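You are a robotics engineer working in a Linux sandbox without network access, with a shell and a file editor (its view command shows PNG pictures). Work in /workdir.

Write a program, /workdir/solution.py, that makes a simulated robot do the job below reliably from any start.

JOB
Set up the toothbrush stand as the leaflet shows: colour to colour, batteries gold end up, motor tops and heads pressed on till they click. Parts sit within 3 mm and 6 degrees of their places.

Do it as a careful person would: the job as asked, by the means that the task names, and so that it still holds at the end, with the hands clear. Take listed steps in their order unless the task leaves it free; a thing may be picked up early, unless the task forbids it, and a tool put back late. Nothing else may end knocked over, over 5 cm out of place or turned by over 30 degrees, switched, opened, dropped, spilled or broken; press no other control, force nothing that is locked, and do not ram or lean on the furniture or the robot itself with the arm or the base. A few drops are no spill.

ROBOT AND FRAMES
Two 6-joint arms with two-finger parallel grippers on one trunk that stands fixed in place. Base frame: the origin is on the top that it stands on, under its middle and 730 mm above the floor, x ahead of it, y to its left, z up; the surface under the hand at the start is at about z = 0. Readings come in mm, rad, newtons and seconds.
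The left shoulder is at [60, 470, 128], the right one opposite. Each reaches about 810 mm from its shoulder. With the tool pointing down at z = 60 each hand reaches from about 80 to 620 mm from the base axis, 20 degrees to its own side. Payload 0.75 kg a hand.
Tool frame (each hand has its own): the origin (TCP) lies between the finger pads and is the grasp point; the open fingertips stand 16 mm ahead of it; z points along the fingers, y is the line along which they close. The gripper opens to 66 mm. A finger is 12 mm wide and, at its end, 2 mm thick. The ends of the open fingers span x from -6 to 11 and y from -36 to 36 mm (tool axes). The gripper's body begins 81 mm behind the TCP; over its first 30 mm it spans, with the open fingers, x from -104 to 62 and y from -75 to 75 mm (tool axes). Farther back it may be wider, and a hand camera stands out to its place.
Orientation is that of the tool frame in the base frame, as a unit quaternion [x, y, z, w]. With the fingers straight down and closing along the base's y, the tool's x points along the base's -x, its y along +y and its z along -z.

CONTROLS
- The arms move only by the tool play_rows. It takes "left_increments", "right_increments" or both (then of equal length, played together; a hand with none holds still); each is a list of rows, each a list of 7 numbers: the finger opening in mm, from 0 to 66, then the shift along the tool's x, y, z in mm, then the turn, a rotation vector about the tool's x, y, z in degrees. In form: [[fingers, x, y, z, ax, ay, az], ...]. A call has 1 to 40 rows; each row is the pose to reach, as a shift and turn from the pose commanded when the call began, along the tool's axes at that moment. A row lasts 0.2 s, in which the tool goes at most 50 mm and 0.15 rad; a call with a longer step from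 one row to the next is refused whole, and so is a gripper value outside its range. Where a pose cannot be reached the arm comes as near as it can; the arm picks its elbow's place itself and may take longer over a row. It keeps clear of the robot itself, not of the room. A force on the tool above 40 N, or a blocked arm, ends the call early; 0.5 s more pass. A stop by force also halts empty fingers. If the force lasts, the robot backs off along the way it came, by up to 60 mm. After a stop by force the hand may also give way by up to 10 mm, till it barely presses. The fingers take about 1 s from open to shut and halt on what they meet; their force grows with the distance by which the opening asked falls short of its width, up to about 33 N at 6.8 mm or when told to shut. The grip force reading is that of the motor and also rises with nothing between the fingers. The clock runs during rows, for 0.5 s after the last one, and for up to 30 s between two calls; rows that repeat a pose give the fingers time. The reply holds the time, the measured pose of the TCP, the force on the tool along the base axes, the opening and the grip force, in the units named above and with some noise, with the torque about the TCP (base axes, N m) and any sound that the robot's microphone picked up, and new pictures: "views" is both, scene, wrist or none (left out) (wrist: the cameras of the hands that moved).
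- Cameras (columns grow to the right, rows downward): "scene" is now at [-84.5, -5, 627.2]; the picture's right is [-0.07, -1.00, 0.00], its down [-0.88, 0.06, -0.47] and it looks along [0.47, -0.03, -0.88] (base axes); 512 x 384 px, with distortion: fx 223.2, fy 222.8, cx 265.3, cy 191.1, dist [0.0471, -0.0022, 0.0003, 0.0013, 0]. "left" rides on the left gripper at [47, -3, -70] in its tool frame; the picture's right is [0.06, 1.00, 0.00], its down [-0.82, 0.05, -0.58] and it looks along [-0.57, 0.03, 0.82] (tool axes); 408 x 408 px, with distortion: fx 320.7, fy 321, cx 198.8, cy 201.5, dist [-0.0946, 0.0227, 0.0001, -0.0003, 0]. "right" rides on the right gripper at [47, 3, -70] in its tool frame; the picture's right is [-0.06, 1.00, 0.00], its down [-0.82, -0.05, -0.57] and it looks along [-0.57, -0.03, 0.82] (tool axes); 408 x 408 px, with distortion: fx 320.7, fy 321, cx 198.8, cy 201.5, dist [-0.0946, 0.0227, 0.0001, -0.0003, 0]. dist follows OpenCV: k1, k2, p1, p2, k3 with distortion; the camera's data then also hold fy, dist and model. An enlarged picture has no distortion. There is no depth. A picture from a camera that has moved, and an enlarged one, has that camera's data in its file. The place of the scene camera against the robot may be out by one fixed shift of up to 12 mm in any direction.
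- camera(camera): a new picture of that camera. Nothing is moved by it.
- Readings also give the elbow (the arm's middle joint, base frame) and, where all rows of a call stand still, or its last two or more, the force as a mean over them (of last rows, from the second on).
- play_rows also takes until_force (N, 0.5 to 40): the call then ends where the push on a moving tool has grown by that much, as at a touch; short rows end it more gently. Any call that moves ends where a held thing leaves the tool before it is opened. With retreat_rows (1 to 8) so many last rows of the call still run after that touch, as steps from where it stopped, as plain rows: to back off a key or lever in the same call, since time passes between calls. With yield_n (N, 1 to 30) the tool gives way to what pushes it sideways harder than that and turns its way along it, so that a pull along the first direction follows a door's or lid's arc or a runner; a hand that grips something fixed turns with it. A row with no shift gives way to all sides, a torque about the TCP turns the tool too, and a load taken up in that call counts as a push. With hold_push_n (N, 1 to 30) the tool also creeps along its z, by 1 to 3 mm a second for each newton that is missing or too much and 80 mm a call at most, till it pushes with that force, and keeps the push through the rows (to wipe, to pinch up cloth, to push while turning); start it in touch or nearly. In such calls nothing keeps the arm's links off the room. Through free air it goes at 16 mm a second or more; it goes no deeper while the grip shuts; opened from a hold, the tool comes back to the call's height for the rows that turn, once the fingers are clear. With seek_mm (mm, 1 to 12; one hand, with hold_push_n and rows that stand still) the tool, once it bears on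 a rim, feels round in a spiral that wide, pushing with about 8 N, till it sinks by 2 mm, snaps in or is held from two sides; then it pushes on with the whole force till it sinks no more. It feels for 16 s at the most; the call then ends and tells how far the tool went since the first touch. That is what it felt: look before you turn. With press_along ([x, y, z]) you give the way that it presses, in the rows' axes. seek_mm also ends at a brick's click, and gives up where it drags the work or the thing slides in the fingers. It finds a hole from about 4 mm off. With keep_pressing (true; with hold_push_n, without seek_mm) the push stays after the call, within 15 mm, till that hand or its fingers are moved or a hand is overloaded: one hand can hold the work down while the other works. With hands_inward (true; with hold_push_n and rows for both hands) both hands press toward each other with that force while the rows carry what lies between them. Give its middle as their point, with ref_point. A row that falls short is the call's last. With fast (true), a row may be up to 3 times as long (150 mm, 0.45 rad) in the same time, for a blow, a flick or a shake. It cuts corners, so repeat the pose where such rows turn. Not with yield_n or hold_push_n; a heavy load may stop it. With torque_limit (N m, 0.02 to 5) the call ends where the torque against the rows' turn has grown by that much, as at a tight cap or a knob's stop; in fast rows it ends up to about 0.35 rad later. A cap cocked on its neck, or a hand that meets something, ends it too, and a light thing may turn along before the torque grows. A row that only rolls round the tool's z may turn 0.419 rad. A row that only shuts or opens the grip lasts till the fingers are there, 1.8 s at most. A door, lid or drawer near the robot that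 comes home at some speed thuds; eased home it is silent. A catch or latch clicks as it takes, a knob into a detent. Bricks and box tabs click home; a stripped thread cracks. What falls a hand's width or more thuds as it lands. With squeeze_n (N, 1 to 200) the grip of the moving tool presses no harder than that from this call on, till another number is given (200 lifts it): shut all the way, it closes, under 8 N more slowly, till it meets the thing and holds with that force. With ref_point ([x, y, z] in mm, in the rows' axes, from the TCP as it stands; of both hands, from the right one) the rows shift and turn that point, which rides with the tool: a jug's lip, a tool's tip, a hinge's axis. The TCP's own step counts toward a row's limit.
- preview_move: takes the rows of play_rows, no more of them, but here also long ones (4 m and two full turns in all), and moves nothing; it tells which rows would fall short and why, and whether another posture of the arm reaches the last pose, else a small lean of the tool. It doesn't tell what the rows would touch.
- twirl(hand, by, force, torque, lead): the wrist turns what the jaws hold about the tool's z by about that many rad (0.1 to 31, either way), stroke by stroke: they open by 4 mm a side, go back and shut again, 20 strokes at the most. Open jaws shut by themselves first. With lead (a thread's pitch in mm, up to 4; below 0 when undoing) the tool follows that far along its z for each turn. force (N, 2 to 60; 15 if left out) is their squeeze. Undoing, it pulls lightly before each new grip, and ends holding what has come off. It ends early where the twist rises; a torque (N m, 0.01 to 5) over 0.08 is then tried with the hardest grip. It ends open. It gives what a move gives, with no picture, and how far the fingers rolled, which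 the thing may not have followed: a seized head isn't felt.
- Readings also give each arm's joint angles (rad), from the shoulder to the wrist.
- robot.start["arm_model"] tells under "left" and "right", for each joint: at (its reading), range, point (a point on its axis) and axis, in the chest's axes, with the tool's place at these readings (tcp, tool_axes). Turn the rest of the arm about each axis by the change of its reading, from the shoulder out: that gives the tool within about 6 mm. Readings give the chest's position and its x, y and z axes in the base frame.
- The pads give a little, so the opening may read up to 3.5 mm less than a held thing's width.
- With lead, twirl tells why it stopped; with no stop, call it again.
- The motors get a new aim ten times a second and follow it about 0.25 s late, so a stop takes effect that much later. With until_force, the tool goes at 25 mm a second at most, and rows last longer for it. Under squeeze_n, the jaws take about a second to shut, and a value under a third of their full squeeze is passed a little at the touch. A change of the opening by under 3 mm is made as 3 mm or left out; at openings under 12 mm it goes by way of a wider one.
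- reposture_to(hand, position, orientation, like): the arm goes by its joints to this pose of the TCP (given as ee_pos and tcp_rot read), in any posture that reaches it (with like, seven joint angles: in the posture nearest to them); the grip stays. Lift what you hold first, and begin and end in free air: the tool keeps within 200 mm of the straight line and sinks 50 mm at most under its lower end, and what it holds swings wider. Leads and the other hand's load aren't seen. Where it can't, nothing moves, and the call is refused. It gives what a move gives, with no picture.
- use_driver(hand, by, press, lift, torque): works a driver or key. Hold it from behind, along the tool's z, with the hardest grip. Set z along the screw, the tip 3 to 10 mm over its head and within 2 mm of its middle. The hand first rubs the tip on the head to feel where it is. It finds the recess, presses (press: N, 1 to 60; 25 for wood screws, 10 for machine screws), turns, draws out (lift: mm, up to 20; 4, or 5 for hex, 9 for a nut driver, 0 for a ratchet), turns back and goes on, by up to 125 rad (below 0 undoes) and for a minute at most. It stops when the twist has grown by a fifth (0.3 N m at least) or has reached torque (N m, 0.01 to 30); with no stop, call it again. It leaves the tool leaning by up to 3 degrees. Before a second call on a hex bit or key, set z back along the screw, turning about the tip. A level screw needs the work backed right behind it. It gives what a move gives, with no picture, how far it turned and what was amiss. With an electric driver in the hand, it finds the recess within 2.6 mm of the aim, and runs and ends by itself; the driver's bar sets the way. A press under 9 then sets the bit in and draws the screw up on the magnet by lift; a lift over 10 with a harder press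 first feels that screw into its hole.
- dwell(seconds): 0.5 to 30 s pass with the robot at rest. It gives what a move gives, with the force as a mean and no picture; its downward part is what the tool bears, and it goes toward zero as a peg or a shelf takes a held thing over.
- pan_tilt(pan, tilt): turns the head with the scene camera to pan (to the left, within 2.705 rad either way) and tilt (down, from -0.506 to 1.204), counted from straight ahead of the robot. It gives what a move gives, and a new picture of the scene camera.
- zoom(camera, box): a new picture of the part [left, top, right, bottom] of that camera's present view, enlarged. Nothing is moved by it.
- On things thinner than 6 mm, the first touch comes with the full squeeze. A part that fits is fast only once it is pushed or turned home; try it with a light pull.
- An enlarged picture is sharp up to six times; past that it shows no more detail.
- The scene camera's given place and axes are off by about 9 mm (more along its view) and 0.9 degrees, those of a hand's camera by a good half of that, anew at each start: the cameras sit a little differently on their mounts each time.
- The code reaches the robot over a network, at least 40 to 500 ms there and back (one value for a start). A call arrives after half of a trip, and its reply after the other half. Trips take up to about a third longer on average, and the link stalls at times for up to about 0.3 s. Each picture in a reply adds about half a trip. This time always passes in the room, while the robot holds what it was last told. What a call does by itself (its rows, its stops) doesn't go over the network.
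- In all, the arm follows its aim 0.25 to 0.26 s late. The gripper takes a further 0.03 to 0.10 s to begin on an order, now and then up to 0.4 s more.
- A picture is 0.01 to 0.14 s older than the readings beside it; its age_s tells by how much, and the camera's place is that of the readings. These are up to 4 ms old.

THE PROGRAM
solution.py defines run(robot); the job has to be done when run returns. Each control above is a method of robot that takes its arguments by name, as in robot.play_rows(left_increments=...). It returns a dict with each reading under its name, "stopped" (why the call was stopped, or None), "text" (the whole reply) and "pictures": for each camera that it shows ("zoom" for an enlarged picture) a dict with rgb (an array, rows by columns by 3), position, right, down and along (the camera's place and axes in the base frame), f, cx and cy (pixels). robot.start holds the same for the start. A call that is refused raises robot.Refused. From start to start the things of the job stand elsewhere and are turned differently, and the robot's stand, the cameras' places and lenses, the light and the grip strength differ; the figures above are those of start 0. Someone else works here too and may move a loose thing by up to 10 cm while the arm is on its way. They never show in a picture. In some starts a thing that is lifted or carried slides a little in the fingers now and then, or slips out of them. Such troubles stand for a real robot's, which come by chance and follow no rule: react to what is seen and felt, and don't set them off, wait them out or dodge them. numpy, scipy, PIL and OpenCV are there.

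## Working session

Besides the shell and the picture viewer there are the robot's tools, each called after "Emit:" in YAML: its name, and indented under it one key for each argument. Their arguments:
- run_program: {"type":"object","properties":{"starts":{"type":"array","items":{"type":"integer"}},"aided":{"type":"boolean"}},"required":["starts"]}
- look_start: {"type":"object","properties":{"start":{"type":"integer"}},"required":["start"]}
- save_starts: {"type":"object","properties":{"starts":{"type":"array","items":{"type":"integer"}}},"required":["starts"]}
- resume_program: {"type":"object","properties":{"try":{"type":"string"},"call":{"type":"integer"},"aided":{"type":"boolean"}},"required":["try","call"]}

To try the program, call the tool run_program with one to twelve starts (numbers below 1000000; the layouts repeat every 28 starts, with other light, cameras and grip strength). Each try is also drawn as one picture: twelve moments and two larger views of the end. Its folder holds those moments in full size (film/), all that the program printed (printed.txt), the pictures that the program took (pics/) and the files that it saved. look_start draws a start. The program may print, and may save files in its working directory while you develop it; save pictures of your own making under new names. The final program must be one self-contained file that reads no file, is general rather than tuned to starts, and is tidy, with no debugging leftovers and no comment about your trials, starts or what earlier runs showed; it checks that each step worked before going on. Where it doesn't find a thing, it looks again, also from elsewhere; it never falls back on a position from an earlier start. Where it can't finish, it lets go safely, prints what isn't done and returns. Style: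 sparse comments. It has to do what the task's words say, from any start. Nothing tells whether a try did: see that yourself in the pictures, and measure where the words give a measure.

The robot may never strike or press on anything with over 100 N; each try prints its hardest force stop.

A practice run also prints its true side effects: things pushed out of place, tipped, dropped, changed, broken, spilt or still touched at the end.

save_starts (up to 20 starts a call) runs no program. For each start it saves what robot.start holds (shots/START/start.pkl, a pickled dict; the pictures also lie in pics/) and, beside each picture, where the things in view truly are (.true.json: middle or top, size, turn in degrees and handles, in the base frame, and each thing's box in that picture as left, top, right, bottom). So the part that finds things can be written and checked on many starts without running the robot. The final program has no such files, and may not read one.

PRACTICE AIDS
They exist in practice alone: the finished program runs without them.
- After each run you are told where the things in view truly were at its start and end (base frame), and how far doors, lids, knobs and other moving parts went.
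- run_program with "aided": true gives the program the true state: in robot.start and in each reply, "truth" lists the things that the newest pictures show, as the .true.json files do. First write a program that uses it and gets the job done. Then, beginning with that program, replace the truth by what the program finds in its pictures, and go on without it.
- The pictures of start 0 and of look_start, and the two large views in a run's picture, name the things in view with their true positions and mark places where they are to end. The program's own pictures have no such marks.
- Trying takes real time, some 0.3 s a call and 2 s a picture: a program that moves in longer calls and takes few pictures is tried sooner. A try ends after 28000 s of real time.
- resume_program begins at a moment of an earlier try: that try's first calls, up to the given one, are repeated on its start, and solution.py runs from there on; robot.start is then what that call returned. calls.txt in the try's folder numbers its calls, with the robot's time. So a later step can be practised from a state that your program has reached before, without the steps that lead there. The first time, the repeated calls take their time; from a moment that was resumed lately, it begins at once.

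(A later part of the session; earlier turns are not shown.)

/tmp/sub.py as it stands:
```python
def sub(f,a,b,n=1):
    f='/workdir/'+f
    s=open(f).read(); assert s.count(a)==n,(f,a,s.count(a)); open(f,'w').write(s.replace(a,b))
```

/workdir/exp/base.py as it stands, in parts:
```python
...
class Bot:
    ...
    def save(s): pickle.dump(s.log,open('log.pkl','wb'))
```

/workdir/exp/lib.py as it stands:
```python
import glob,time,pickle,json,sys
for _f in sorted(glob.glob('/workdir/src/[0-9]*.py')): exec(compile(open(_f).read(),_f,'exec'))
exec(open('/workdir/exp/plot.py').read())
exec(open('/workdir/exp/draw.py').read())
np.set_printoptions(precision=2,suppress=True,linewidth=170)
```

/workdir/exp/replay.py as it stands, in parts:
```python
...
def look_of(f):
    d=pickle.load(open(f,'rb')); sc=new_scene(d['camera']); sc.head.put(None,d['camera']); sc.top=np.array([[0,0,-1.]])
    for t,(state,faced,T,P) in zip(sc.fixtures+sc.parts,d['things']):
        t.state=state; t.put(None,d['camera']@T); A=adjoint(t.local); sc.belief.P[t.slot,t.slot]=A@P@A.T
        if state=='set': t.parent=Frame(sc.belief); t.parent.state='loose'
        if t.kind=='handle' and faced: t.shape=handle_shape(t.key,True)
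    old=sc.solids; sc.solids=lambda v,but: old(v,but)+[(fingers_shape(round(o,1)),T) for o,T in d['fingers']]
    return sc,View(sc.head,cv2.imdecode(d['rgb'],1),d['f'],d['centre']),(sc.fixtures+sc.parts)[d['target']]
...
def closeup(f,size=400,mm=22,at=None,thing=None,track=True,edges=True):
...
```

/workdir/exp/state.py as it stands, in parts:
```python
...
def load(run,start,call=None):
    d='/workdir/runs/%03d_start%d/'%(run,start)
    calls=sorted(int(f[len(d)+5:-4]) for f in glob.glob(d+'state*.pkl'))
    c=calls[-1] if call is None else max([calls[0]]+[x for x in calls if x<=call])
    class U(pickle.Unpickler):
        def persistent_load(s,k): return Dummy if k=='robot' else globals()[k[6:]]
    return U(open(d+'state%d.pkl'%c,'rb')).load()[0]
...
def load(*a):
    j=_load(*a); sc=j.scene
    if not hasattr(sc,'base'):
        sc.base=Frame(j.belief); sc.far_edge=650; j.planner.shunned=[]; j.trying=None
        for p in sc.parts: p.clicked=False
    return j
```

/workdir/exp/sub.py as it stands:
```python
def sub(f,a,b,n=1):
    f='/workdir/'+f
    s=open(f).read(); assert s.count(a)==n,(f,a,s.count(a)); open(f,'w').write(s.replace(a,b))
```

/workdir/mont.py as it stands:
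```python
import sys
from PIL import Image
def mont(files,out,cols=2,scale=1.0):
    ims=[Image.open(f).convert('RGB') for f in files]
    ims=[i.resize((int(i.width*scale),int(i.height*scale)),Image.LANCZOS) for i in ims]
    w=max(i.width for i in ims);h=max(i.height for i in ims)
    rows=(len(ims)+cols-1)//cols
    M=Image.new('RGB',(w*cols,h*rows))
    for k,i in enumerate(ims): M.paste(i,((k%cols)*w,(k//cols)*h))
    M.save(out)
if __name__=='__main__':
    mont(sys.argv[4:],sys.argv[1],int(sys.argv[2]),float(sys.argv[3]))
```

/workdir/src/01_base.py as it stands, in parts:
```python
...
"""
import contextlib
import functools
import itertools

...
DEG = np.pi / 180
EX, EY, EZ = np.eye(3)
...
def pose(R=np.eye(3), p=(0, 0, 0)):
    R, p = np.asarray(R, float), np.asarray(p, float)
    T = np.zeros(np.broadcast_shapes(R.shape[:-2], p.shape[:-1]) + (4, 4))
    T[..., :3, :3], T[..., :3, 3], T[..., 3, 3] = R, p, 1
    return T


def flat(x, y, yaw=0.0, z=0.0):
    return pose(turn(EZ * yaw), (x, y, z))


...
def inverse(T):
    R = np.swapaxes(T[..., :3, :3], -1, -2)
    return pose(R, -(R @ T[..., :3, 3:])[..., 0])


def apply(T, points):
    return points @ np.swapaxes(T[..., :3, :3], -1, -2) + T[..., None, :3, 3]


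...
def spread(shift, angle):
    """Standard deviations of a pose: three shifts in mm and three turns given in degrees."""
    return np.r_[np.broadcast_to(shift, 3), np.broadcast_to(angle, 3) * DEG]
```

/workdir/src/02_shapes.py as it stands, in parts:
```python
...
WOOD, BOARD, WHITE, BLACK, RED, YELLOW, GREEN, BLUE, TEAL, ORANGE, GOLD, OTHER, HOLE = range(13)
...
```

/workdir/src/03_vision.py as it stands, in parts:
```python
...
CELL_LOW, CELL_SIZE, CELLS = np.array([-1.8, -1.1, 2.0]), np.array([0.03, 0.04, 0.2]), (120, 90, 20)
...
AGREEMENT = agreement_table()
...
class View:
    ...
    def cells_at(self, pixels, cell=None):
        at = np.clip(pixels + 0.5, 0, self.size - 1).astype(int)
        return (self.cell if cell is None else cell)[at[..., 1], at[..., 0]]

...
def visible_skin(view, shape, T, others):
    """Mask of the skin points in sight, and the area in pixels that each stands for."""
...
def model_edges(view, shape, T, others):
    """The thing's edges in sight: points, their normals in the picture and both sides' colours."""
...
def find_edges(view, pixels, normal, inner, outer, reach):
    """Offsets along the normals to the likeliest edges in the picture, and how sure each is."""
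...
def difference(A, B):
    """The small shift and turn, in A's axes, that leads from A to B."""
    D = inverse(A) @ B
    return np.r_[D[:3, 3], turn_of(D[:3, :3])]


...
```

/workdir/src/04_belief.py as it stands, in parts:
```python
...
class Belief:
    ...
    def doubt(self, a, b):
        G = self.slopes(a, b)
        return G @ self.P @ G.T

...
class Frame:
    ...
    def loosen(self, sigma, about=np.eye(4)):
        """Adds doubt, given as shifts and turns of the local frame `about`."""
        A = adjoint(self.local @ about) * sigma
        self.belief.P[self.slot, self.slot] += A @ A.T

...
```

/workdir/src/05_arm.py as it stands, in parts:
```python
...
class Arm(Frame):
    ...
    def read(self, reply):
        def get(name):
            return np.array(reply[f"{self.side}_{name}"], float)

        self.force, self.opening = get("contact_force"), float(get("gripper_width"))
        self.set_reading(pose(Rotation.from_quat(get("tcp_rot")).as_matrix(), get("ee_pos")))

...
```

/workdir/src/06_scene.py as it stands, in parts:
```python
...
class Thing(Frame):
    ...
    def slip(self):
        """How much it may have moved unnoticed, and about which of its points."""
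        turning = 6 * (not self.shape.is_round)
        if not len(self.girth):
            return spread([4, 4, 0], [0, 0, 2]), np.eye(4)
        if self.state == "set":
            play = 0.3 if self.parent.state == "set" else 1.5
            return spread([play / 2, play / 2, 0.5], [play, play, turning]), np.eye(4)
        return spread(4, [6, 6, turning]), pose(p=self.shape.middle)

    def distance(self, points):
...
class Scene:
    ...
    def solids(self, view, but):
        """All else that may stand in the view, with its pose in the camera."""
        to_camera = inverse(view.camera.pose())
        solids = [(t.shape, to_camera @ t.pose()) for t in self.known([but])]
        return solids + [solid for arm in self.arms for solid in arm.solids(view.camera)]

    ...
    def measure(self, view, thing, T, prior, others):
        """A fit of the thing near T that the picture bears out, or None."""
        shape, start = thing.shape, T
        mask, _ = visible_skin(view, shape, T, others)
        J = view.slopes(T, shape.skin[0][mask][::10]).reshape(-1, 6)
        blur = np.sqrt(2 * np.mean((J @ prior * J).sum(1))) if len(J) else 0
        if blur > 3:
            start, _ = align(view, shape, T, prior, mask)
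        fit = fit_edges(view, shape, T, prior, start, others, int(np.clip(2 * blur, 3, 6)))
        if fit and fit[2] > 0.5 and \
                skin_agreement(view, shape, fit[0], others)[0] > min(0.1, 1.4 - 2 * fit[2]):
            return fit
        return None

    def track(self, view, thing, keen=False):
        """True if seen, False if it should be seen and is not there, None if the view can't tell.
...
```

View /tmp/a.png

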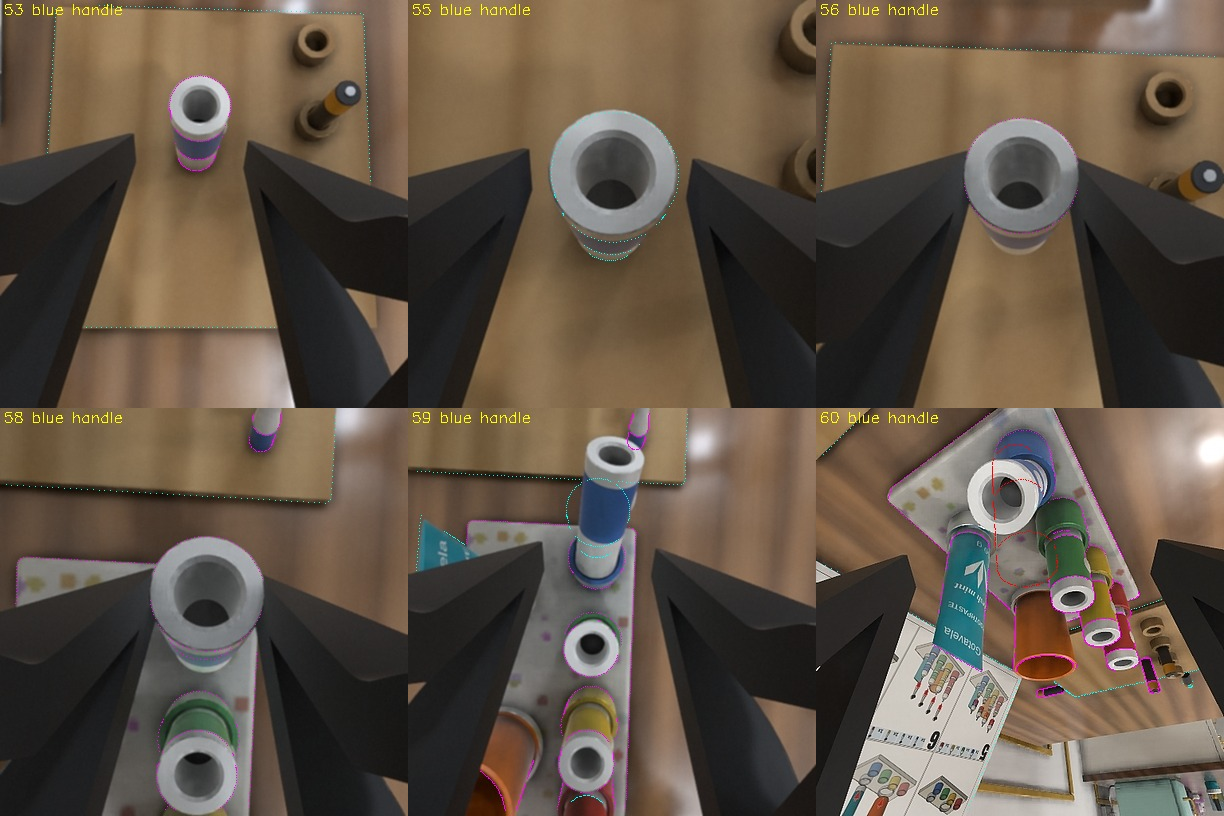

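```bash
cd /workdir && n=$(grep -n '===== green head' runs/021_start19/dbg.txt | tail -1 | cut -d: -f1); sed -n "$n,+24p" runs/021_start19/dbg.txt | grep -v 'button [ryb]' | sed 's/  */ /g' | cut -c1-110; echo ....; awk '$1>=690' runs/021_start19/dbg.txt | grep -v 'button [ryb]' | grep -v ' end ' | sed 's/  */ /g' | cut -c1-110
```

```text
541 ===== green head 786s
541 plan green head cost 1.9 right tilt -15 at 11 room 6.9
545 v173 True d [-0.6 1. -0.1 -0.1 0. 0.8] cam 1.0 n5
545 plan green head cost 1.8 right tilt -15 at 11 room 6.8
547 v174 True d [-0.4 0.3 -0. -0.2 -0. -0.2] cam 0.5 n2
549 v175 True d [-0.1 0.5 -0. -0.2 -0.1 -0.7] cam 0.4 n2
552 at grasp [-0.8 0.6 -0.7 -0.1 -0.2 0.1]
553 closed 11.9 want 11.8 27.6
555 v176 True d [-0.4 -1.4 -0.3 -1.6 -0.6 -2.1] cam 2.3 n2
555 goes to 0 [285.9 -0.2 138.6] left 0.5
557 v177 True d [ 0.1 -0.3 0.1 0. -0. 0. ] cam 3.2 n5
559 v178 True d [-0. 0.2 -0.1 -0.4 0. -0. ] cam 0.8 n3
559 hover [ 1.4 3.3 18.9 -0.4 -0.2 0. ]
561 v179 True d [-0.1 0.1 -0.2 0.7 -0.2 -6.6] cam 0.2 n3
561 hover [ 0.5 2.9 18.7 0.4 -0.3 -6.6]
563 v180 True d [ 0. 0. 0.1 0.2 0.2 -4.3] cam 0.5 n4
563 hover [ 0.1 1.4 21.6 0.5 0.2 -4.8]
565 v181 True d [ 0. -0. 0. 0.2 0.1 -2.1] cam 0.7 n6
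565 hover [-1. 1.8 22.7 0.7 0. -2.1]
567 v182 True d [ 0. 0.1 -0. 0. 0.1 -1.7] cam 0.4 n6
567 hover [-0.8 2.1 21. 0.1 0.2 -2.2]
569 v183 True d [ 0. 0. 0. 0. 0.1 -1.1] cam 0.2 n6
569 hover [-0.6 1. 21.6 0.1 -0.1 -1.2]
570 entered [ 0.8 0.2 8. 0.4 -0.2 0. ] [0.2 1.1 2.9]
571 down [ 1.2 2.2 4.1 0.9 -0.4 -0. ] [2.8 2.6 8.2]
....
690 v221 True d [-0.4 -0.6 2.5 -0. -0. -0.1] cam 2.4 n7
692 button green handle yaw -90.2 (-1.0) sigma 1.5 score 0.89 off 2
692 v222 True d [-0.1 0.4 -0.2 0.1 -0.1 -0.8] cam 0.3 n12
694 v223 True d [ 0.5 -0.4 0.6 -0.1 0.1 -0.6] cam 1.1 n8
696 v224 True d [ 0.3 -0.3 -0.2 0. 0. 0.5] cam 0.5 n11
698 v225 True d [ 0.1 0.2 0.1 0. -0. -0.7] cam 0.2 n13
700 v226 True d [ 0.1 -0. 0.2 -0. -0. 0.4] cam 0.1 n13
702 v227 True d [-0. -0.2 0.4 -0. -0.1 0.4] cam 0.4 n15
704 v228 True d [-0.2 -0.1 -0.2 -0. 0. -0. ] cam 0.3 n15
704 REVIEW [('tube', '-1.0', '1.1'), ('red handle', '-1.4', '1.1'), ('yellow handle', '0.7', '0.9'), ('green h
704 ===== green handle 1021s
704 plan green handle cost 1.9 right tilt 50 at 56 room 8.3
707 button green handle yaw -90.7 (-0.5) sigma 1.5 score 0.89 off 6
707 v229 True d [-1.6 -0.4 0.6 0.2 -0.3 0.4] cam 2.9 n7
707 plan green handle cost 1.7 right tilt 50 at 56 room 8.3
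709 button green handle yaw -90.6 (-0.2) sigma 1.3 score 0.88 off 7
709 v230 True d [ 0.1 -0.4 -0.1 -0.1 -0. -0.1] cam 0.3 n3
711 button green handle yaw -90.6 (-0.2) sigma 1.2 score 0.93 off 8
711 v231 True d [-0.2 0.1 -0.2 0. 0. -0. ] cam 0.2 n3
713 at grasp [-1. -0.7 -0.3 -0.1 -0.3 -0.6]
714 closed 25.4 want 26.0 28.0
715 twisted -0.19131989774414057
718 button green handle yaw -85.7 (0.4) sigma 1.5 score 0.86 off 5
718 v232 True d [-0.4 0.4 1.3 0.3 -0.7 0.2] cam 1.4 n7
718 TWISTED green handle 0.10239495094526022
718 ===== green handle 1039s
718 plan green handle cost 1.8 right tilt 50 at 68 room 6.2
720 button green handle yaw -85.3 (0.5) sigma 1.6 score 0.89 off 4
720 v233 True d [-0.1 -0.1 0. 0.1 -0. 0.2] cam 0.4 n10
720 plan green handle cost 1.8 right tilt 50 at 68 room 6.2
722 button green handle yaw -85.6 (-0.0) sigma 1.3 score 0.90 off 5
722 v234 True d [ 0.2 -0.1 -0.6 -0.1 0.2 -0. ] cam 0.6 n3
724 button green handle yaw -85.8 (-0.2) sigma 1.3 score 0.95 off 7
724 v235 True d [-0.1 -0.3 0.1 -0. 0.1 -0.1] cam 0.3 n3
726 at grasp [-1.1 -0.5 0.7 -0.1 0.2 -0.2]
727 closed 25.1 want 26.0 27.7
728 twisted -0.35187840909724244
731 button green handle yaw -91.2 (-0.5) sigma 1.5 score 0.89 off 4
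731 v236 True d [-1.2 0.6 0.8 0.3 -0.7 -0.4] cam 1.3 n8
731 TWISTED green handle -0.8430864431825732
732 ===== stand 1055s
732 time 1055
```

```bash
cd /workdir && sed -n 40,60p exp/replay.py; cat > /tmp/f.py <<'E'
exec(open('/workdir/exp/replay.py').read())
ims=[closeup('runs/021_start19/l%03d.pkl'%n,300,14,EZ*59,track=True) for n in range(176,184)]
ims=[i if isinstance(i,np.ndarray) else i[0] for i in ims]
Image.fromarray(np.vstack([np.hstack(ims[:4]),np.hstack(ims[4:])])).save('/tmp/a.png')
E
python3 /tmp/f.py
```

```text
    T=inverse(v.camera.pose())@t.pose(); p=point(T,t.shape.middle if at is None else at); u=v.project(p); k=size/2/(mm*v.f/p[2])
    M=np.array([[k,0,size/2-k*u[0]],[0,k,size/2-k*u[1]]]); im=cv2.warpAffine(canvas(v),M,(size,size),flags=cv2.INTER_CUBIC)
    if edges:
        for q in v.project(apply(T,model_edges(v,t.shape,T,sc.solids(v,t))[0]))*k+M[:,2]: cv2.circle(im,tuple(int(a+.5) for a in q),1,(255,0,255),-1)
    cv2.putText(im,'%s %s'%(f[-7:-4],r),(3,14),0,.5,(255,255,0)); return im
```

View /tmp/a.png

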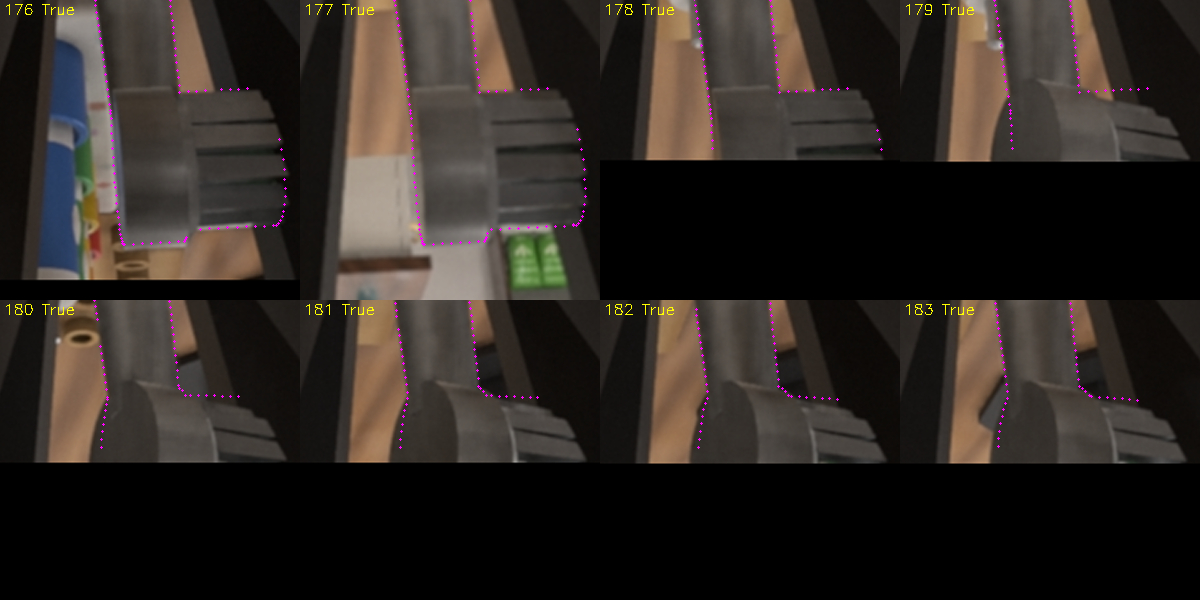

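```bash
cd /workdir && cat > /tmp/f.py <<'E'
import glob,re,numpy as np,collections
np.set_printoptions(precision=0,suppress=True)
for f in sorted(glob.glob('runs/019_start*/dbg.txt')+glob.glob('runs/02[01]_start*/dbg.txt')):
    held=0;out=[]
    for l in open(f):
        m=re.match(r'\d+ plan (?:\w+ )?(beaker|tube|handle|battery|top|head) ',l)
        if m: kind=m.group(1)
        if ' closed ' in l: held=1
        if ' down ' in l or '=====' in l or 'twisted' in l or 'missed' in l: held=0
        if ' entered ' in l and float(l.split('[')[1].split(']')[0].split()[2])<4.5: held=0
        m=re.match(r'\d+ +v(\d+) (\w+) d \[(.*?)\]',l)
        if m and held:
            d=np.array(m.group(3).split(),float)
            if m.group(2)!='True': out.append('%s v%s %s'%(kind,m.group(1),m.group(2)))
            elif np.abs(d[:3]).max()>(2.5 if held>1 else 5) or np.abs(d[3:]).max()>(3.5 if held>1 else 7): out.append('%s v%s%s%s'%(kind,m.group(1),'*'*(held==1),str(d.round().astype(int)).replace('  ',' ')))
            held+=1
    print(f[5:16],'; '.join(out))
E
python3 /tmp/f.py
```

```text
019_start1/ head v162[0 0 0 0 0 5]; head v170[0 0 0 0 0 4]; head v177 None; head v178 None; head v179 None; head v180 None; head v181 None; head v182 None; head v183[-2 -2 -1 1 -4 -1]; head v184 None
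019_start2/ tube v20*[ 0 6 4 -6 0 0]
019_start3/ handle v62 None; handle v63 None
019_start4/ head v179 None; head v180 None; head v181 None; head v182 None; head v183 None; head v184 None; head v189 None; head v190 None; head v191 None; head v192 None
020_start10 handle v20*[ 5 3 5 2 -8 0]; handle v60*[ 0 -1 0 -2 2 9]; handle v61[ 8 -1  1  1 -13 -11]
020_start11 tube v23[ 0 0 1 1 0 -6]; tube v24 None; tube v25[-1 0 0 0 -1 -9]; tube v27[ 0 0 -1 0 0 4]; head v212*[ 0 -3 -1 3 0 9]
020_start12 top v92 None; top v93 None; head v147 None; head v148 None; head v149 None; head v154 None; head v155 None; head v156 None
020_start5/ head v150[ 1 1 -4 0 -1 -2]
020_start6/ beaker v11 None; beaker v12 None; tube v19[0 0 1 0 0 4]; tube v20[-1 -1 -1 1 -1 -8]; tube v21 None; tube v24[-1 -2 1 7 -2 0]; tube v27 None; top v148[ 0 0 -5 -2 -2 0]; head v158[0 0 0 0 0 8]; head v185 None; head v186 None; head v187 None; head v201[ 0  0  0  1  0 -17]
020_start7/ 
020_start8/ tube v23 None; tube v25 None; tube v26 None; tube v27 None; tube v28 None; tube v29 None; tube v30 None; tube v31 None; tube v32 None; tube v33 None; tube v208 None; head v213 None; head v214 None; head v215 None; head v222 None; head v223 None; head v224 None; head v225 None; head v226 None; head v227[-2 -2 -2 5 -4 -3]; head v228 None; head v229 None
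020_start9/ tube v19*[1 3 5 3 0 0]; top v132*[-4 -2 2 -5 13 0]; head v206 None; head v207 None; head v208 None
021_start13 tube v20[ 0 0 -1 1 -6 0]; tube v22[-1 0 0 1 -6 0]; tube v23[-1 0 0 1 -6 -3]; tube v24[ 0 0 0 2 -6 9]; tube v25 None; tube v26 None; tube v34 None; tube v35 None; tube v36 None; head v180 None; head v181 None
021_start14 tube v21[ 0 0 0 0 0 12]; battery v90 None; battery v94 None; battery v104 None; head v181*[ 0 0 1 -2 2 10]; head v182[ 1  2 -3  0  0 -19]
021_start15 head v190 None; head v191 None; head v192 None; head v193 None; head v194 None
021_start16 handle v56*[ 0 -6 0 -8 0 0]
021_start17 handle v34[ 0  0  0  0  0 -11]; handle v41[ 0 0 0 0 0 -9]
021_start18 
021_start19 handle v50[ 0  0 -1  0  0 -10]; head v179[ 0 0 0 1 0 -7]; head v180[ 0 0 0 0 0 -4]
021_start7/ top v141[ 5 0 6 -1 3 0]
```

```bash
cd /workdir && cat > /tmp/f.py <<'E'
from mont import mont
L=[(19,1,177),(19,1,180),(19,4,179),(19,4,190),(20,12,147),(20,8,213),(20,8,223),(21,15,190),(20,8,25),(21,13,25),(20,6,185),(20,9,206)]
mont(['runs/%03d_start%d/v%03d.jpg'%l for l in L],'/tmp/a.png',4,1)
E
PYTHONPATH=. python3 /tmp/f.py
```

```text
(no output)
```

View /tmp/a.png

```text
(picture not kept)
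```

```bash
cd /workdir && cat src/03_vision.py; sed -n '/^def head_shape/,/^def beaker/p' src/02_shapes.py
```

```text
# Pictures. A colour is described by log(R/G), log(G/B) and the log of its brightness.

TINTS = [  # class, share of a usual picture, mean, standard deviations, their correlation
    (WOOD, 0.35, (0.30, 0.33, 4.60), (0.06, 0.07, 0.30), 0.6),
    (BOARD, 0.15, (0.23, 0.40, 4.75), (0.04, 0.08, 0.25), 0.5),
    (WHITE, 0.15, (0.06, 0.08, 5.00), (0.045, 0.06, 0.35), 0.6),
    (BLACK, 0.10, (0.10, 0.12, 3.50), (0.10, 0.11, 0.35), 0.7),
    (RED, 0.02, (0.92, 0.14, 4.25), (0.18, 0.09, 0.35), 0.3),
    (YELLOW, 0.02, (0.22, 1.12, 4.55), (0.05, 0.25, 0.35), 0.3),
    (GREEN, 0.02, (-0.43, 0.45, 4.45), (0.14, 0.10, 0.38), -0.2),
    (BLUE, 0.02, (-0.36, -0.39, 4.35), (0.12, 0.13, 0.38), 0.7),
    (TEAL, 0.02, (-0.92, -0.03, 4.40), (0.30, 0.07, 0.35), 0.4),
    (ORANGE, 0.02, (0.72, 1.20, 4.10), (0.09, 0.28, 0.40), 0.5),
    (GOLD, 0.01, (0.47, 1.20, 4.05), (0.08, 0.30, 0.30), 0.5),
    (OTHER, 0.12, (0.15, 0.30, 4.30), (0.60, 0.70, 0.80), 0.0)]
SHARE, TINT, TINT_SPREAD, TINT_TIE = (np.array(v) for v in list(zip(*TINTS))[1:])
TINT_WEIGHT = np.linalg.inv([np.outer(s, s) * [[1, r, 0], [r, 1, 0], [0, 0, 1]]
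                             for s, r in zip(TINT_SPREAD, TINT_TIE)])
CELL_LOW, CELL_SIZE, CELLS = np.array([-1.8, -1.1, 2.0]), np.array([0.03, 0.04, 0.2]), (120, 90, 20)


def class_chances(tints):
    off = tints[:, None] - TINT
    far = np.einsum("nki,kij,nkj->nk", off, TINT_WEIGHT, off, optimize=True)
    chance = SHARE * np.sqrt(np.linalg.det(TINT_WEIGHT)) * (1 + far / 12) ** -7.5
    return chance / chance.sum(1, keepdims=True)


def agreement_table():
    """For each cell of colour space and each class: from -1 (not it) to 1 (it).

    A blank row follows, and then the cells again for pixels that can only speak against a class.
    """
    tints = CELL_LOW + (np.indices(CELLS).reshape(3, -1).T + 0.5) * CELL_SIZE
    odds = np.log(class_chances(tints) / np.maximum(SHARE, 0.08) + 1e-9)
    odds[:, OTHER] = 0
    table = np.vstack([np.clip(odds / 1.5, -1, 1), np.zeros(len(TINT))])
    for colour, alike in ((GOLD, YELLOW), (YELLOW, GOLD), (ORANGE, GOLD)):
        table[:-1, colour] = np.maximum(table[:-1, colour], np.clip(odds[:, alike] / 1.5, -1, 0.4))
    table = np.c_[table, np.maximum(table[:, ORANGE], table[:, BLACK])]
    return np.vstack([table, np.minimum(table, 0)]).astype(np.float32)


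AGREEMENT = agreement_table()
BLANK = np.prod(CELLS)


class View:
    """A picture without distortion, seen from the frame `camera`."""

    def __init__(self, camera, rgb, f, centre):
        self.camera, self.f, self.centre = camera, f, np.array(centre, float)
        self.size = np.array(rgb.shape[1::-1])
        self.rgb = np.sqrt(rgb.astype(np.float32) + 8)
        logs = np.log(cv2.GaussianBlur(rgb, (3, 3), 0.7).astype(np.float32) + 8)
        tints = logs @ np.float32([[1, 0, 1 / 3], [-1, 1, 1 / 3], [0, -1, 1 / 3]])
        filled = rgb.any(2)
        step = max(1, filled.sum() // 3000)
        tints -= self.colour_cast(tints[filled][::step])
        cell = ((tints - np.float32(CELL_LOW)) / np.float32(CELL_SIZE)).astype(np.int32)
        self.cell = np.ravel_multi_index(tuple(cell.transpose(2, 0, 1)), CELLS, "clip")
        self.cell[~filled] = BLANK
        self.cell[[0, -1]] = self.cell[:, [0, -1]] = BLANK

    @staticmethod
    def colour_cast(tints):
        cast = np.zeros(3)
        for _ in range(5):
            chance = class_chances(tints - cast)
            count = chance.sum(0) + 1e-6
            weight = np.minimum(count / len(tints) * 10, 1)[:, None, None] * TINT_WEIGHT
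            off = chance.T @ tints / count[:, None] - TINT
            cast = np.linalg.solve(weight.sum(0) + np.diag([150, 100, 8]),
                                   np.einsum("kij,kj->i", weight, off))
        return cast.astype(np.float32)

    def project(self, points):
        return self.f * points[..., :2] / np.maximum(points[..., 2:], 1) + self.centre

    def rays(self, pixels):
        flat_rays = (pixels - self.centre) / self.f
        return unit(np.concatenate([flat_rays, np.ones_like(flat_rays[..., :1])], -1))

    def cells_at(self, pixels, cell=None):
        at = np.clip(pixels + 0.5, 0, self.size - 1).astype(int)
        return (self.cell if cell is None else cell)[at[..., 1], at[..., 0]]

    def shows(self, pixels, margin=0):
        return ((pixels > margin) & (pixels < self.size - 1 - margin)).all(-1) \
            & (self.cells_at(pixels) != BLANK)

    def slopes(self, T, points):
        """How the pixels of a thing's points move with a small shift and turn of the thing."""
        seen = apply(T, points)
        lens = np.zeros((len(points), 2, 3))
        lens[:, 0, 0] = lens[:, 1, 1] = 1
        lens[:, :, 2] = -seen[:, :2] / seen[:, 2:]
        shift = lens * (self.f / seen[:, 2])[:, None, None] @ T[:3, :3]
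        return np.concatenate([shift, np.cross(points[:, None], shift)], 2)


def first_hits(rays, solids):
    """The nearest of the solids (shape, pose in the camera) on each ray: which, how far, colour."""
    which, far = np.full(len(rays), -1), np.full(len(rays), np.inf)
    colour = np.full(len(rays), OTHER)
    for k, (shape, T) in enumerate(solids):
        middle = point(T, shape.middle)
        near = np.nonzero(middle @ middle - (rays @ middle) ** 2 < shape.radius ** 2)[0]
        if len(near):
            i, t, c = shape.cast(inverse(T)[:3, 3], rays[near] @ T[:3, :3])
            closer = t < far[near[i]]
            i = near[i[closer]]
            which[i], far[i], colour[i] = k, t[closer], c[closer]
    return which, far, colour


def in_sight(view, seen, solids):
    """Mask of the points, given in the camera, that are in the picture and behind no solid."""
    mask = (seen[..., 2] > 15) & view.shows(view.project(seen))
    mask[mask] = first_hits(unit(seen[mask]), solids)[1] > np.linalg.norm(seen[mask], axis=1) - 0.5
    return mask


def visible_skin(view, shape, T, others):
    """Mask of the skin points in sight, and the area in pixels that each stands for."""
    places, normals, _ = shape.skin
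    seen = apply(T, places)
    area = -((normals @ T[:3, :3].T) * seen).sum(1) * view.f ** 2 / np.maximum(seen[:, 2], 15) ** 3
    mask = area > 0
    mask[mask] = in_sight(view, seen[mask], [(shape, T)] + others)
    return mask, area


def skin_scores(view, shape, poses, mask=slice(None), cell=None):
    """For each pose: the pixels that have the model's colours, less those that have others."""
    places, normals, colours = (v[mask] for v in shape.skin)
    seen = apply(poses, places)
    facing = inverse(poses)[:, :3, 3] @ normals.T - (places * normals).sum(1)
    area = np.maximum(facing, 0) * view.f ** 2 / np.maximum(seen[..., 2], 15) ** 3
    return (AGREEMENT[view.cells_at(view.project(seen), cell), colours] * area).sum(1)


def not_glancing(shape, T, least=0.5):
    """Mask of the skin points that face the camera enough to show their own colour."""
    places, normals, _ = shape.skin
    return (unit(normals) * unit(inverse(T)[:3, 3] - places)).sum(1) > least


def skin_agreement(view, shape, T, others):
    """How well the colour that fits worst agrees, from -1 to 1, and the pixels in sight."""
    mask, area = visible_skin(view, shape, T, others)
    mask &= shape.skin[2] != OTHER
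    pixels = area[mask].sum()
    mask &= not_glancing(shape, T)
    places, colours, area = shape.skin[0][mask], shape.skin[2][mask], area[mask]
    agree = AGREEMENT[view.cells_at(view.project(apply(T, places))), colours]
    means = [np.average(agree[colours == c], weights=area[colours == c]) for c in set(colours)
             if area[colours == c].sum() > 0.12 * area.sum() and (colours == c).sum() > 5]
    return min(means, default=0.15), pixels


def nudged(T, steps):
    return T @ pose(turn(steps[..., 3:]), steps[..., :3])


def align(view, shape, T, prior, mask=slice(None), cell=None, count=160):
    """The pose within the prior whose colours fit best, by rounds of random tries."""
    rng = np.random.default_rng(0)
    values, axes = np.linalg.eigh(prior)
    root = axes * np.sqrt(np.maximum(values, 0))
    mean, shape_of = np.zeros(6), np.eye(6) * 1.3
    for _ in range(6):
        tries = mean + rng.normal(size=(count, 6)) @ shape_of.T
        tries[0] = mean
        score = skin_scores(view, shape, nudged(T, tries @ root.T), mask, cell)
        order = np.argsort((tries ** 2).sum(1) * np.abs(score).max() / 300 - score)[:count // 8]
        mean = tries[order].mean(0)
        shape_of = np.linalg.cholesky(np.cov(tries[order].T) + 0.15 * shape_of @ shape_of.T)
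    return nudged(T, root @ mean), score[order].mean()


def model_edges(view, shape, T, others):
    """The thing's edges in sight: points, their normals in the picture and both sides' colours."""
    points, way = shape.outline(inverse(T)[:3, 3])
    seen = apply(T, points)
    pixels = view.project(seen)
    keep = (seen[:, 2] > 15) & view.shows(pixels, 5)
    points, way, seen, pixels = points[keep], way[keep], seen[keep], pixels[keep]
    normal = unit(view.project(apply(T, points + way * 0.1)) - pixels)[:, ::-1] * [1, -1]
    step = np.array([-0.3, 0.3, -2.5, 2.5])[:, None, None]
    hits = first_hits(view.rays(pixels + step * normal).reshape(-1, 3), [(shape, T)] + others)
    which, far, colour = (v.reshape(4, -1) for v in hits)
    behind = far - np.linalg.norm(seen, axis=1)
    blur = 1 + 4 * np.sqrt(seen[:, 2] / view.f)
    on = (which[:2] == 0) & (np.abs(behind[:2]) < blur)
    clear = (behind[:2] > -blur).all(0) & (which[:2] == which[2:]).all(0) \
        & (colour[:2] == colour[2:]).all(0)
    outline = on.any(0) & (which[:2] != 0).any(0) & ((behind[:2].max(0) > 2 * blur) | ~on.all(0))
    outline &= np.where(on[0], which[1] <= 0, which[0] <= 0) | (behind[:2].max(0) > 2 * blur) \
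        | (colour[0] != colour[1])
    step_down = on.any(0) & (behind[:2].max(0) > 2 * blur)
    border = (which[:2] == 0).all(0) & (colour[0] != colour[1]) & (colour[:2] != OTHER).all(0)
    keep = clear & on.any(0) & (outline | step_down & (colour[0] != colour[1]) | border)
    flip = ~on[0]
    normal[flip] *= -1
    inner, outer = np.where(flip, colour[1], colour[0]), np.where(flip, colour[0], colour[1])
    keep &= (inner != OTHER) & ((inner != outer) | (inner == WHITE))
    return points[keep], normal[keep], inner[keep], outer[keep], ~on.all(0)[keep]


def find_edges(view, pixels, normal, inner, outer, reach):
    """Offsets along the normals to the likeliest edges in the picture, and how sure each is."""
    steps = np.arange(-reach - 3, reach + 3.1, 0.5)
    line = pixels[:, None] + steps[:, None] * normal[:, None]
    side = normal[:, None, ::-1] * [1, -1]
    profile = sum(cv2.remap(view.rgb, np.float32(line + k * side), None, cv2.INTER_CUBIC,
                            borderMode=cv2.BORDER_REPLICATE) for k in (-1, 0, 1)) / 3
    slope = np.linalg.norm(profile[:, 4:] - profile[:, :-4], axis=2)
    cells = view.cells_at(line)
    side_of = AGREEMENT[cells, inner[:, None]] - 0.5 * AGREEMENT[cells, outer[:, None]]
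    change = (side_of[:, :-12] + side_of[:, 2:-10] - side_of[:, 10:-2] - side_of[:, 12:]) / 2
    darker = (outer == HOLE) * 1 - (inner == HOLE)
    fall = (profile[:, 2:-10] - profile[:, 10:-2]).mean(2) * darker[:, None]
    change = np.where(darker[:, None] != 0, fall.clip(-1, 1), change)
    before, here, after = slope[:, 3:-5], slope[:, 4:-4], slope[:, 5:-3]
    offsets = steps[6:-6]
    merit = np.log(here + 0.1) + 0.8 * change - 0.8 * (offsets / reach) ** 2
    merit[(here < before) | (here <= after)] = -99
    best = np.arange(len(pixels)), merit.argmax(1)
    bend = np.minimum(before[best] - 2 * here[best] + after[best], -1e-6)
    sure = np.clip((here[best] - 0.4) / 1.2, 0, 1) * np.clip(0.4 + 0.6 * change[best], 0.05, 1)
    return offsets[best[1]] + 0.25 * (before[best] - after[best]) / bend, sure * (merit[best] > -99)


def difference(A, B):
    """The small shift and turn, in A's axes, that leads from A to B."""
    D = inverse(A) @ B
    return np.r_[D[:3, 3], turn_of(D[:3, :3])]


def fit_edges(view, shape, expected, prior, T, others, reach=4):
    """Fits the outline, beginning at T.

    Returns the pose, the evidence (rows H and values y with H @ step = y at unit noise)
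    and the share of the edges that were found; or None if too few edges are in sight.
    """
    stiffness = np.zeros((7, 7))
    stiffness[:6, :6] = np.linalg.inv(prior + np.diag(spread(0.01, 0.01) ** 2))
    grown = 0.0
    passes = np.geomspace(2 * reach, 3, 3 + (reach > 6)).round()
    for reach, tolerance in zip(passes, (passes - 0.6) / 2):
        points, normal, inner, outer, is_outline = model_edges(view, shape, T, others)
        if len(points) < 15:
            return None
        scale = view.f / point(T, shape.middle)[2].clip(30)
        stiffness[6, 6] = 1 / (0.25 ** 2 + (0.08 * scale) ** 2)
        pixels = view.project(apply(T, points))
        offset, sure = find_edges(view, pixels, normal, inner, outer, reach)
        sure = sure * min(1, shape.pitch * scale / 3) / 0.6 ** 2
        target = (pixels * normal).sum(1) + offset
        swing = view.slopes(T, points)[:, :, 5]
        turning = np.abs((normal * swing).sum(1)) > 0.25 * scale * np.hypot(*points.T[:2]).clip(0, 15)
        turning &= not shape.is_round
        for width in tolerance * np.array([3, 2, 1.4, 1, 1]):
            J = np.c_[np.einsum("ni,nij->nj", normal, view.slopes(T, points)), is_outline]
            J[:, 5] *= turning
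            miss = target - (view.project(apply(T, points)) * normal).sum(1) - grown * is_outline
            weight = sure / (1 + (miss / width) ** 2) ** 2
            info, pull = J.T * weight @ J, J.T * weight @ miss
            off = np.r_[difference(expected, T), grown]
            off[5] *= not shape.is_round
            step = np.linalg.solve(info + stiffness, pull - stiffness @ off)
            fitted, grown_at = T, grown
            T, grown = nudged(T, step[:6]), grown + step[6]
    share = info[:6, 6] / (info[6, 6] + stiffness[6, 6])
    pull = pull[:6] - share * (pull[6] - stiffness[6, 6] * grown_at)
    values, axes = np.linalg.eigh(info[:6, :6] - np.outer(share, info[6, :6]))
    values = np.sqrt(np.maximum(values, 1e-9))
    found = (np.abs(miss) < 1.2) & (sure > 0.15 * sure.max())
    telling = inner != outer
    return fitted, (values[:, None] * axes.T, axes.T @ pull / values), \
        found[telling].sum() / max(telling.sum(), 12)
def head_shape(colour):
    neck = lathe([(0, 6.35, colour), (17.5, 6.8, WHITE), (35.3, 4.4, WHITE), (55, 3.45)])
    brush = [piece(sideways(-2.1, 59.9, 6.85), sideways(3.2, 59.9, 6.85), WHITE),
             piece(sideways(-10.35, 59.9, 5.95), sideways(-2.1, 59.9, 5.95), WHITE, OTHER)]
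    return Shape(neck + brush,
                 [post(0, 17, 6.5), post(17, 53, 6.5, 3.3), box(-10.5, 3.3, -6.7, 6.7, 53, 67)])


def beaker_shape():
```

```bash
cd /workdir && cat > /tmp/p.py <<'E'
exec(open('exp/sub.py').read())
V='src/03_vision.py'
sub(V,'''BLANK = np.prod(CELLS)
''','''IN_SHADE = AGREEMENT.copy()  # under the hand, white may look as dark as black
IN_SHADE[:, WHITE] = AGREEMENT[:, [WHITE, BLACK]].max(1)
BLANK = np.prod(CELLS)
''')
sub(V,'''        self.size = np.array(rgb.shape[1::-1])
''','''        self.size, self.agreement = np.array(rgb.shape[1::-1]), AGREEMENT
''')
sub(V,'''    def project(self, points):''','''    def in_shade(self):
        view = copy.copy(self)
        view.agreement = IN_SHADE
        return view

    def project(self, points):''')
sub(V,'(AGREEMENT[view.cells_at(view.project(seen), cell), colours]','(view.agreement[view.cells_at(view.project(seen), cell), colours]')
sub(V,'agree = AGREEMENT[view.cells_at(view.project(apply(T, places))), colours]','agree = view.agreement[view.cells_at(view.project(apply(T, places))), colours]')
sub(V,'side_of = AGREEMENT[cells, inner[:, None]] - 0.5 * AGREEMENT[cells, outer[:, None]]','side_of = view.agreement[cells, inner[:, None]] - 0.5 * view.agreement[cells, outer[:, None]]')
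sub('src/01_base.py','import contextlib\n','import contextlib\nimport copy\n')
E
python3 /tmp/p.py; cat > exp/t_held.py <<'E'
exec(open('/workdir/exp/replay.py').read())
import collections
R=collections.defaultdict(list)
fs=sorted(glob.glob('/workdir/runs/02[01]_start*/l*.pkl'))[int(sys.argv[1])::2]
for f in fs[::3]:
    d=pickle.load(open(f,'rb')); state,_,T,_=d['things'][d['target']]
    if d['target']<4 or state!='held' and np.linalg.norm(T[:3,3])>135: continue
    sc,v,t=look_of(f); prior=sc.belief.doubt(v.camera,t); others=sc.solids(v,t); r=[]
    for view in (v,v.in_shade()):
        fit=sc.measure(view,t,T,prior,others); r.append(fit[2] if fit else 0)
    R[t.kind,state=='held'].append(r)
pickle.dump(R,open('/tmp/held%s.pkl'%sys.argv[1],'wb'))
E
time (for k in 0 1; do OMP_NUM_THREADS=1 python3 exp/t_held.py $k & done; wait); python3 - <<'E'
import pickle,numpy as np
np.set_printoptions(precision=2)
a,b=(pickle.load(open('/tmp/held%d.pkl'%k,'rb')) for k in (0,1))
for k in sorted(a):
    r=np.array(a[k]+b[k]); print(k,len(r),'none',(r==0).sum(0),'median',np.median(r,0),'p10',np.percentile(r,10,axis=0),'<.85',(r<.85).mean(0))
E
```

```text
Traceback (most recent call last):
  File "/workdir/exp/t_held.py", line 6, in <module>
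    d=pickle.load(open(f,'rb')); state,_,T,_=d['things'][d['target']]
                                             ~^^^^^^^^^^
TypeError: tuple indices must be integers or slices, not str
Traceback (most recent call last):
  File "/workdir/exp/t_held.py", line 6, in <module>
    d=pickle.load(open(f,'rb')); state,_,T,_=d['things'][d['target']]
                                             ~^^^^^^^^^^
TypeError: tuple indices must be integers or slices, not str

real	0m7.977s
user	0m12.475s
sys	0m0.410s
Traceback (most recent call last):
  File "<stdin>", line 3, in <module>
  File "<stdin>", line 3, in <genexpr>
FileNotFoundError: [Errno 2] No such file or directory: '/tmp/held0.pkl'
```

```bash
cd /workdir && sed -i 's#/l\*.pkl#/l[0-9]*.pkl#' exp/t_held.py; cat > /tmp/g.py <<'E'
import pickle,numpy as np
np.set_printoptions(precision=2)
a,b=(pickle.load(open('/tmp/held%d.pkl'%k,'rb')) for k in (0,1))
for k in sorted(a):
    r=np.array(a[k]+b[k]); print(k,len(r),'none',(r==0).sum(0),'median',np.median(r,0),'p10',np.percentile(r,10,axis=0),'<.85',(r<.85).mean(0))
E
time (for k in 0 1; do OMP_NUM_THREADS=1 python3 exp/t_held.py $k & done; wait); python3 /tmp/g.py
```

```text
('battery', False) 15 none [0 0] median [0.95 0.95] p10 [0.83 0.83] <.85 [0.27 0.27]
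('battery', True) 72 none [0 0] median [0.89 0.89] p10 [0.7 0.7] <.85 [0.43 0.43]
('beaker', False) 3 none [0 0] median [0.96 0.97] p10 [0.9 0.9] <.85 [0. 0.]
('beaker', True) 17 none [0 0] median [0.82 0.82] p10 [0.71 0.71] <.85 [0.82 0.82]
('handle', False) 6 none [1 1] median [0.86 0.85] p10 [0.39 0.4 ] <.85 [0.5 0.5]
('handle', True) 91 none [2 1] median [0.92 0.92] p10 [0.7  0.78] <.85 [0.23 0.21]
('head', False) 52 none [0 0] median [0.91 0.91] p10 [0.79 0.84] <.85 [0.21 0.15]
('head', True) 108 none [12  1] median [0.81 0.91] p10 [0.   0.72] <.85 [0.7  0.21]
('top', False) 65 none [0 0] median [0.89 0.88] p10 [0.83 0.81] <.85 [0.25 0.35]
('top', True) 117 none [1 1] median [0.86 0.88] p10 [0.76 0.8 ] <.85 [0.43 0.35]
('tube', False) 5 none [2 2] median [0.59 0.58] p10 [0. 0.] <.85 [0.6 0.6]
('tube', True) 38 none [10  9] median [0.75 0.75] p10 [0. 0.] <.85 [0.82 0.79]
real	0m55.580s
user	1m47.336s
sys	0m0.821s
```

```bash
cd /workdir && cat > /tmp/p.py <<'E'
exec(open('exp/sub.py').read())
S='src/06_scene.py'
sub(S,'''        return spread(4, [6, 6, turning]), pose(p=self.shape.middle)
''','''        if self.state == "held":
            turning *= 20 / self.girth[0, 1]
        return spread(4, [6, 6, turning]), pose(p=self.shape.middle)
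''')
sub(S,'''        shape, start = thing.shape, T
        mask, _ = visible_skin(view, shape, T, others)
''','''        shape, start = thing.shape, T
        view = view.in_shade() if thing.state == "held" else view
        mask, _ = visible_skin(view, shape, T, others)
''')
E
python3 /tmp/p.py; cat > exp/t_roll.py <<'E'
exec(open('/workdir/exp/replay.py').read())
kind=sys.argv[2]; R=[]
fs=sorted(glob.glob('/workdir/runs/02[01]_start*/l[0-9]*.pkl'))
sel=[]
for f in fs:
    d=pickle.load(open(f,'rb')); state,_,T,_=d['things'][d['target']]
    if state=='held' and (10<=d['target']-4<14 if kind=='head' else d['target']==5) and (d['f']<340 or kind!='head'): sel.append(f)
for f in sel[int(sys.argv[1])::2][:int(sys.argv[3])]:
    sc,v,t=look_of(f); P=sc.belief.P.copy(); T=t.local
    if not sc.track(v,t,True): print(f,'none'); continue
    T0=t.local; row=[]
    for a in (-28,-14,-6,6,14,28):
        sc.belief.P=P.copy(); t.local=T0@flat(0,0,a*DEG); sc.head.local=pickle.load(open(f,'rb'))['camera']
        for _ in range(2):
            t.loosen(spread(.2,.4)); r=sc.track(v,t,True); row.append(difference(T0,t.local)[5]/DEG if r else 99)
    R.append(row)
pickle.dump(R,open('/tmp/roll%s.pkl'%sys.argv[1],'wb'))
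E
cat > roll.sh <<'E'
for k in 0 1; do OMP_NUM_THREADS=1 python3 exp/t_roll.py $k $1 $2 & done; wait; python3 - <<'F'
import pickle,numpy as np
np.set_printoptions(precision=1,suppress=True,linewidth=200)
r=np.array(sum((pickle.load(open('/tmp/roll%d.pkl'%k,'rb')) for k in (0,1)),[])); print(len(r))
print('med',np.median(abs(r),0)); print('>3 ',(abs(r)>3).sum(0)); print('none',(r==99).sum(0))
F
E
time bash roll.sh head 20
```

```text
/workdir/runs/020_start6/l186.pkl none
/workdir/runs/020_start8/l223.pkl none
38
med [27.8 27.6 16.5 17.6  3.6  2.4  3.6  2.6 99.  99.  27.9 27.9]
>3  [38 38 37 37 32 12 34 12 37 37 38 38]
none [ 6  6 18 18  5  4  6  4 24 23  7  5]
real	0m27.569s
user	0m50.100s
sys	0m0.736s
```

```bash
cd /workdir && cat > exp/t_scan.py <<'E'
exec(open('/workdir/exp/replay.py').read())
fs=sorted(glob.glob('/workdir/runs/02[01]_start*/l[0-9]*.pkl'))
try: sel=pickle.load(open('/tmp/sel.pkl','rb'))
except Exception:
    sel=[]
    for f in fs:
        d=pickle.load(open(f,'rb')); state,_,T,_=d['things'][d['target']]
        if state=='held' and 10<=d['target']-4<14 and d['f']<340: sel.append(f)
    pickle.dump(sel,open('/tmp/sel.pkl','wb'))
def score(view,shape,T,others,z):
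    points,normal,inner,outer,_=model_edges(view,shape,T,others)
    k=points[:,2]>z
    if k.sum()<10: return 0
    offset,sure=find_edges(view,view.project(apply(T,points[k])),normal[k],inner[k],outer[k],3)
    return np.mean(np.minimum(sure*3,1)*np.exp(-offset**2/2/1.0**2))
A=np.arange(-40,41,4); ims=[]
for f in sel[::5][:12]:
    sc,v,t=look_of(f); sc.track(v,t,True); T=inverse(v.camera.pose())@t.pose(); o=sc.solids(v,t); w=v.in_shade()
    s=np.array([score(w,t.shape,T@flat(0,0,a*DEG),o,52) for a in A])
    print(f[14:-4],' '.join('%2d'%(x*99) for x in s),A[s.argmax()])
    ims.append(closeup(f,270,14,EZ*59))
Image.fromarray(np.vstack([np.hstack(ims[k:k+4]) for k in (0,4,8)])).save('/tmp/a.png')
E
python3 exp/t_scan.py
```

```text
020_start10/l205 24 27 33 42 31 33 39 44 51 73 83 65 54 41 32 32 29 30 37 31 24 0
020_start10/l271 21 19 23 20 21 19 21 27 32 54 73 56 40 32 26 24 24 23 20 21 19 0
020_start12/l131 29 30 25 27 28 32 33 38 35 48 77 53 37 33 30 26 23 19 19 19 18 0
020_start5/l157 27 27 25 27 32 28 35 41 52 59 83 55 46 43 37 37 34 32 30 29 29 0
020_start6/l186 36 31 27 23 22 21 15 15 15 23 40 41 28 25 18 25 22 31 33 40 41 4
020_start8/l214 16 16 16 14 16 21 20 23 23 24 26 25 27 20 15 20 20 21 23 21 18 8
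020_start9/l192 42 37 36 45 46 48 51 56 62 72 84 70 46 40 36 32 30 32 28 30 25 0
021_start13/l181 10 13 17 25 24 23 23 25 27 28 31 31 21 23 23 14 13 16 21 25 30 4
021_start14/l193 28 24 37 32 30 34 37 38 42 63 81 59 40 40 35 31 26 31 32 29 27 0
021_start15/l200 33 27 35 42 41 42 39 43 55 71 83 74 62 55 50 51 50 39 30 28 29 0
021_start16/l167 43 48 31 18 14 13 23 12 24 42 74 38 32 27 23 26 30 32 32 26 23 0
021_start17/l180  9  8  8  6  6  6  6  7 10 14 10  8 12 11 16 14 14 12  9  8  7 16
```

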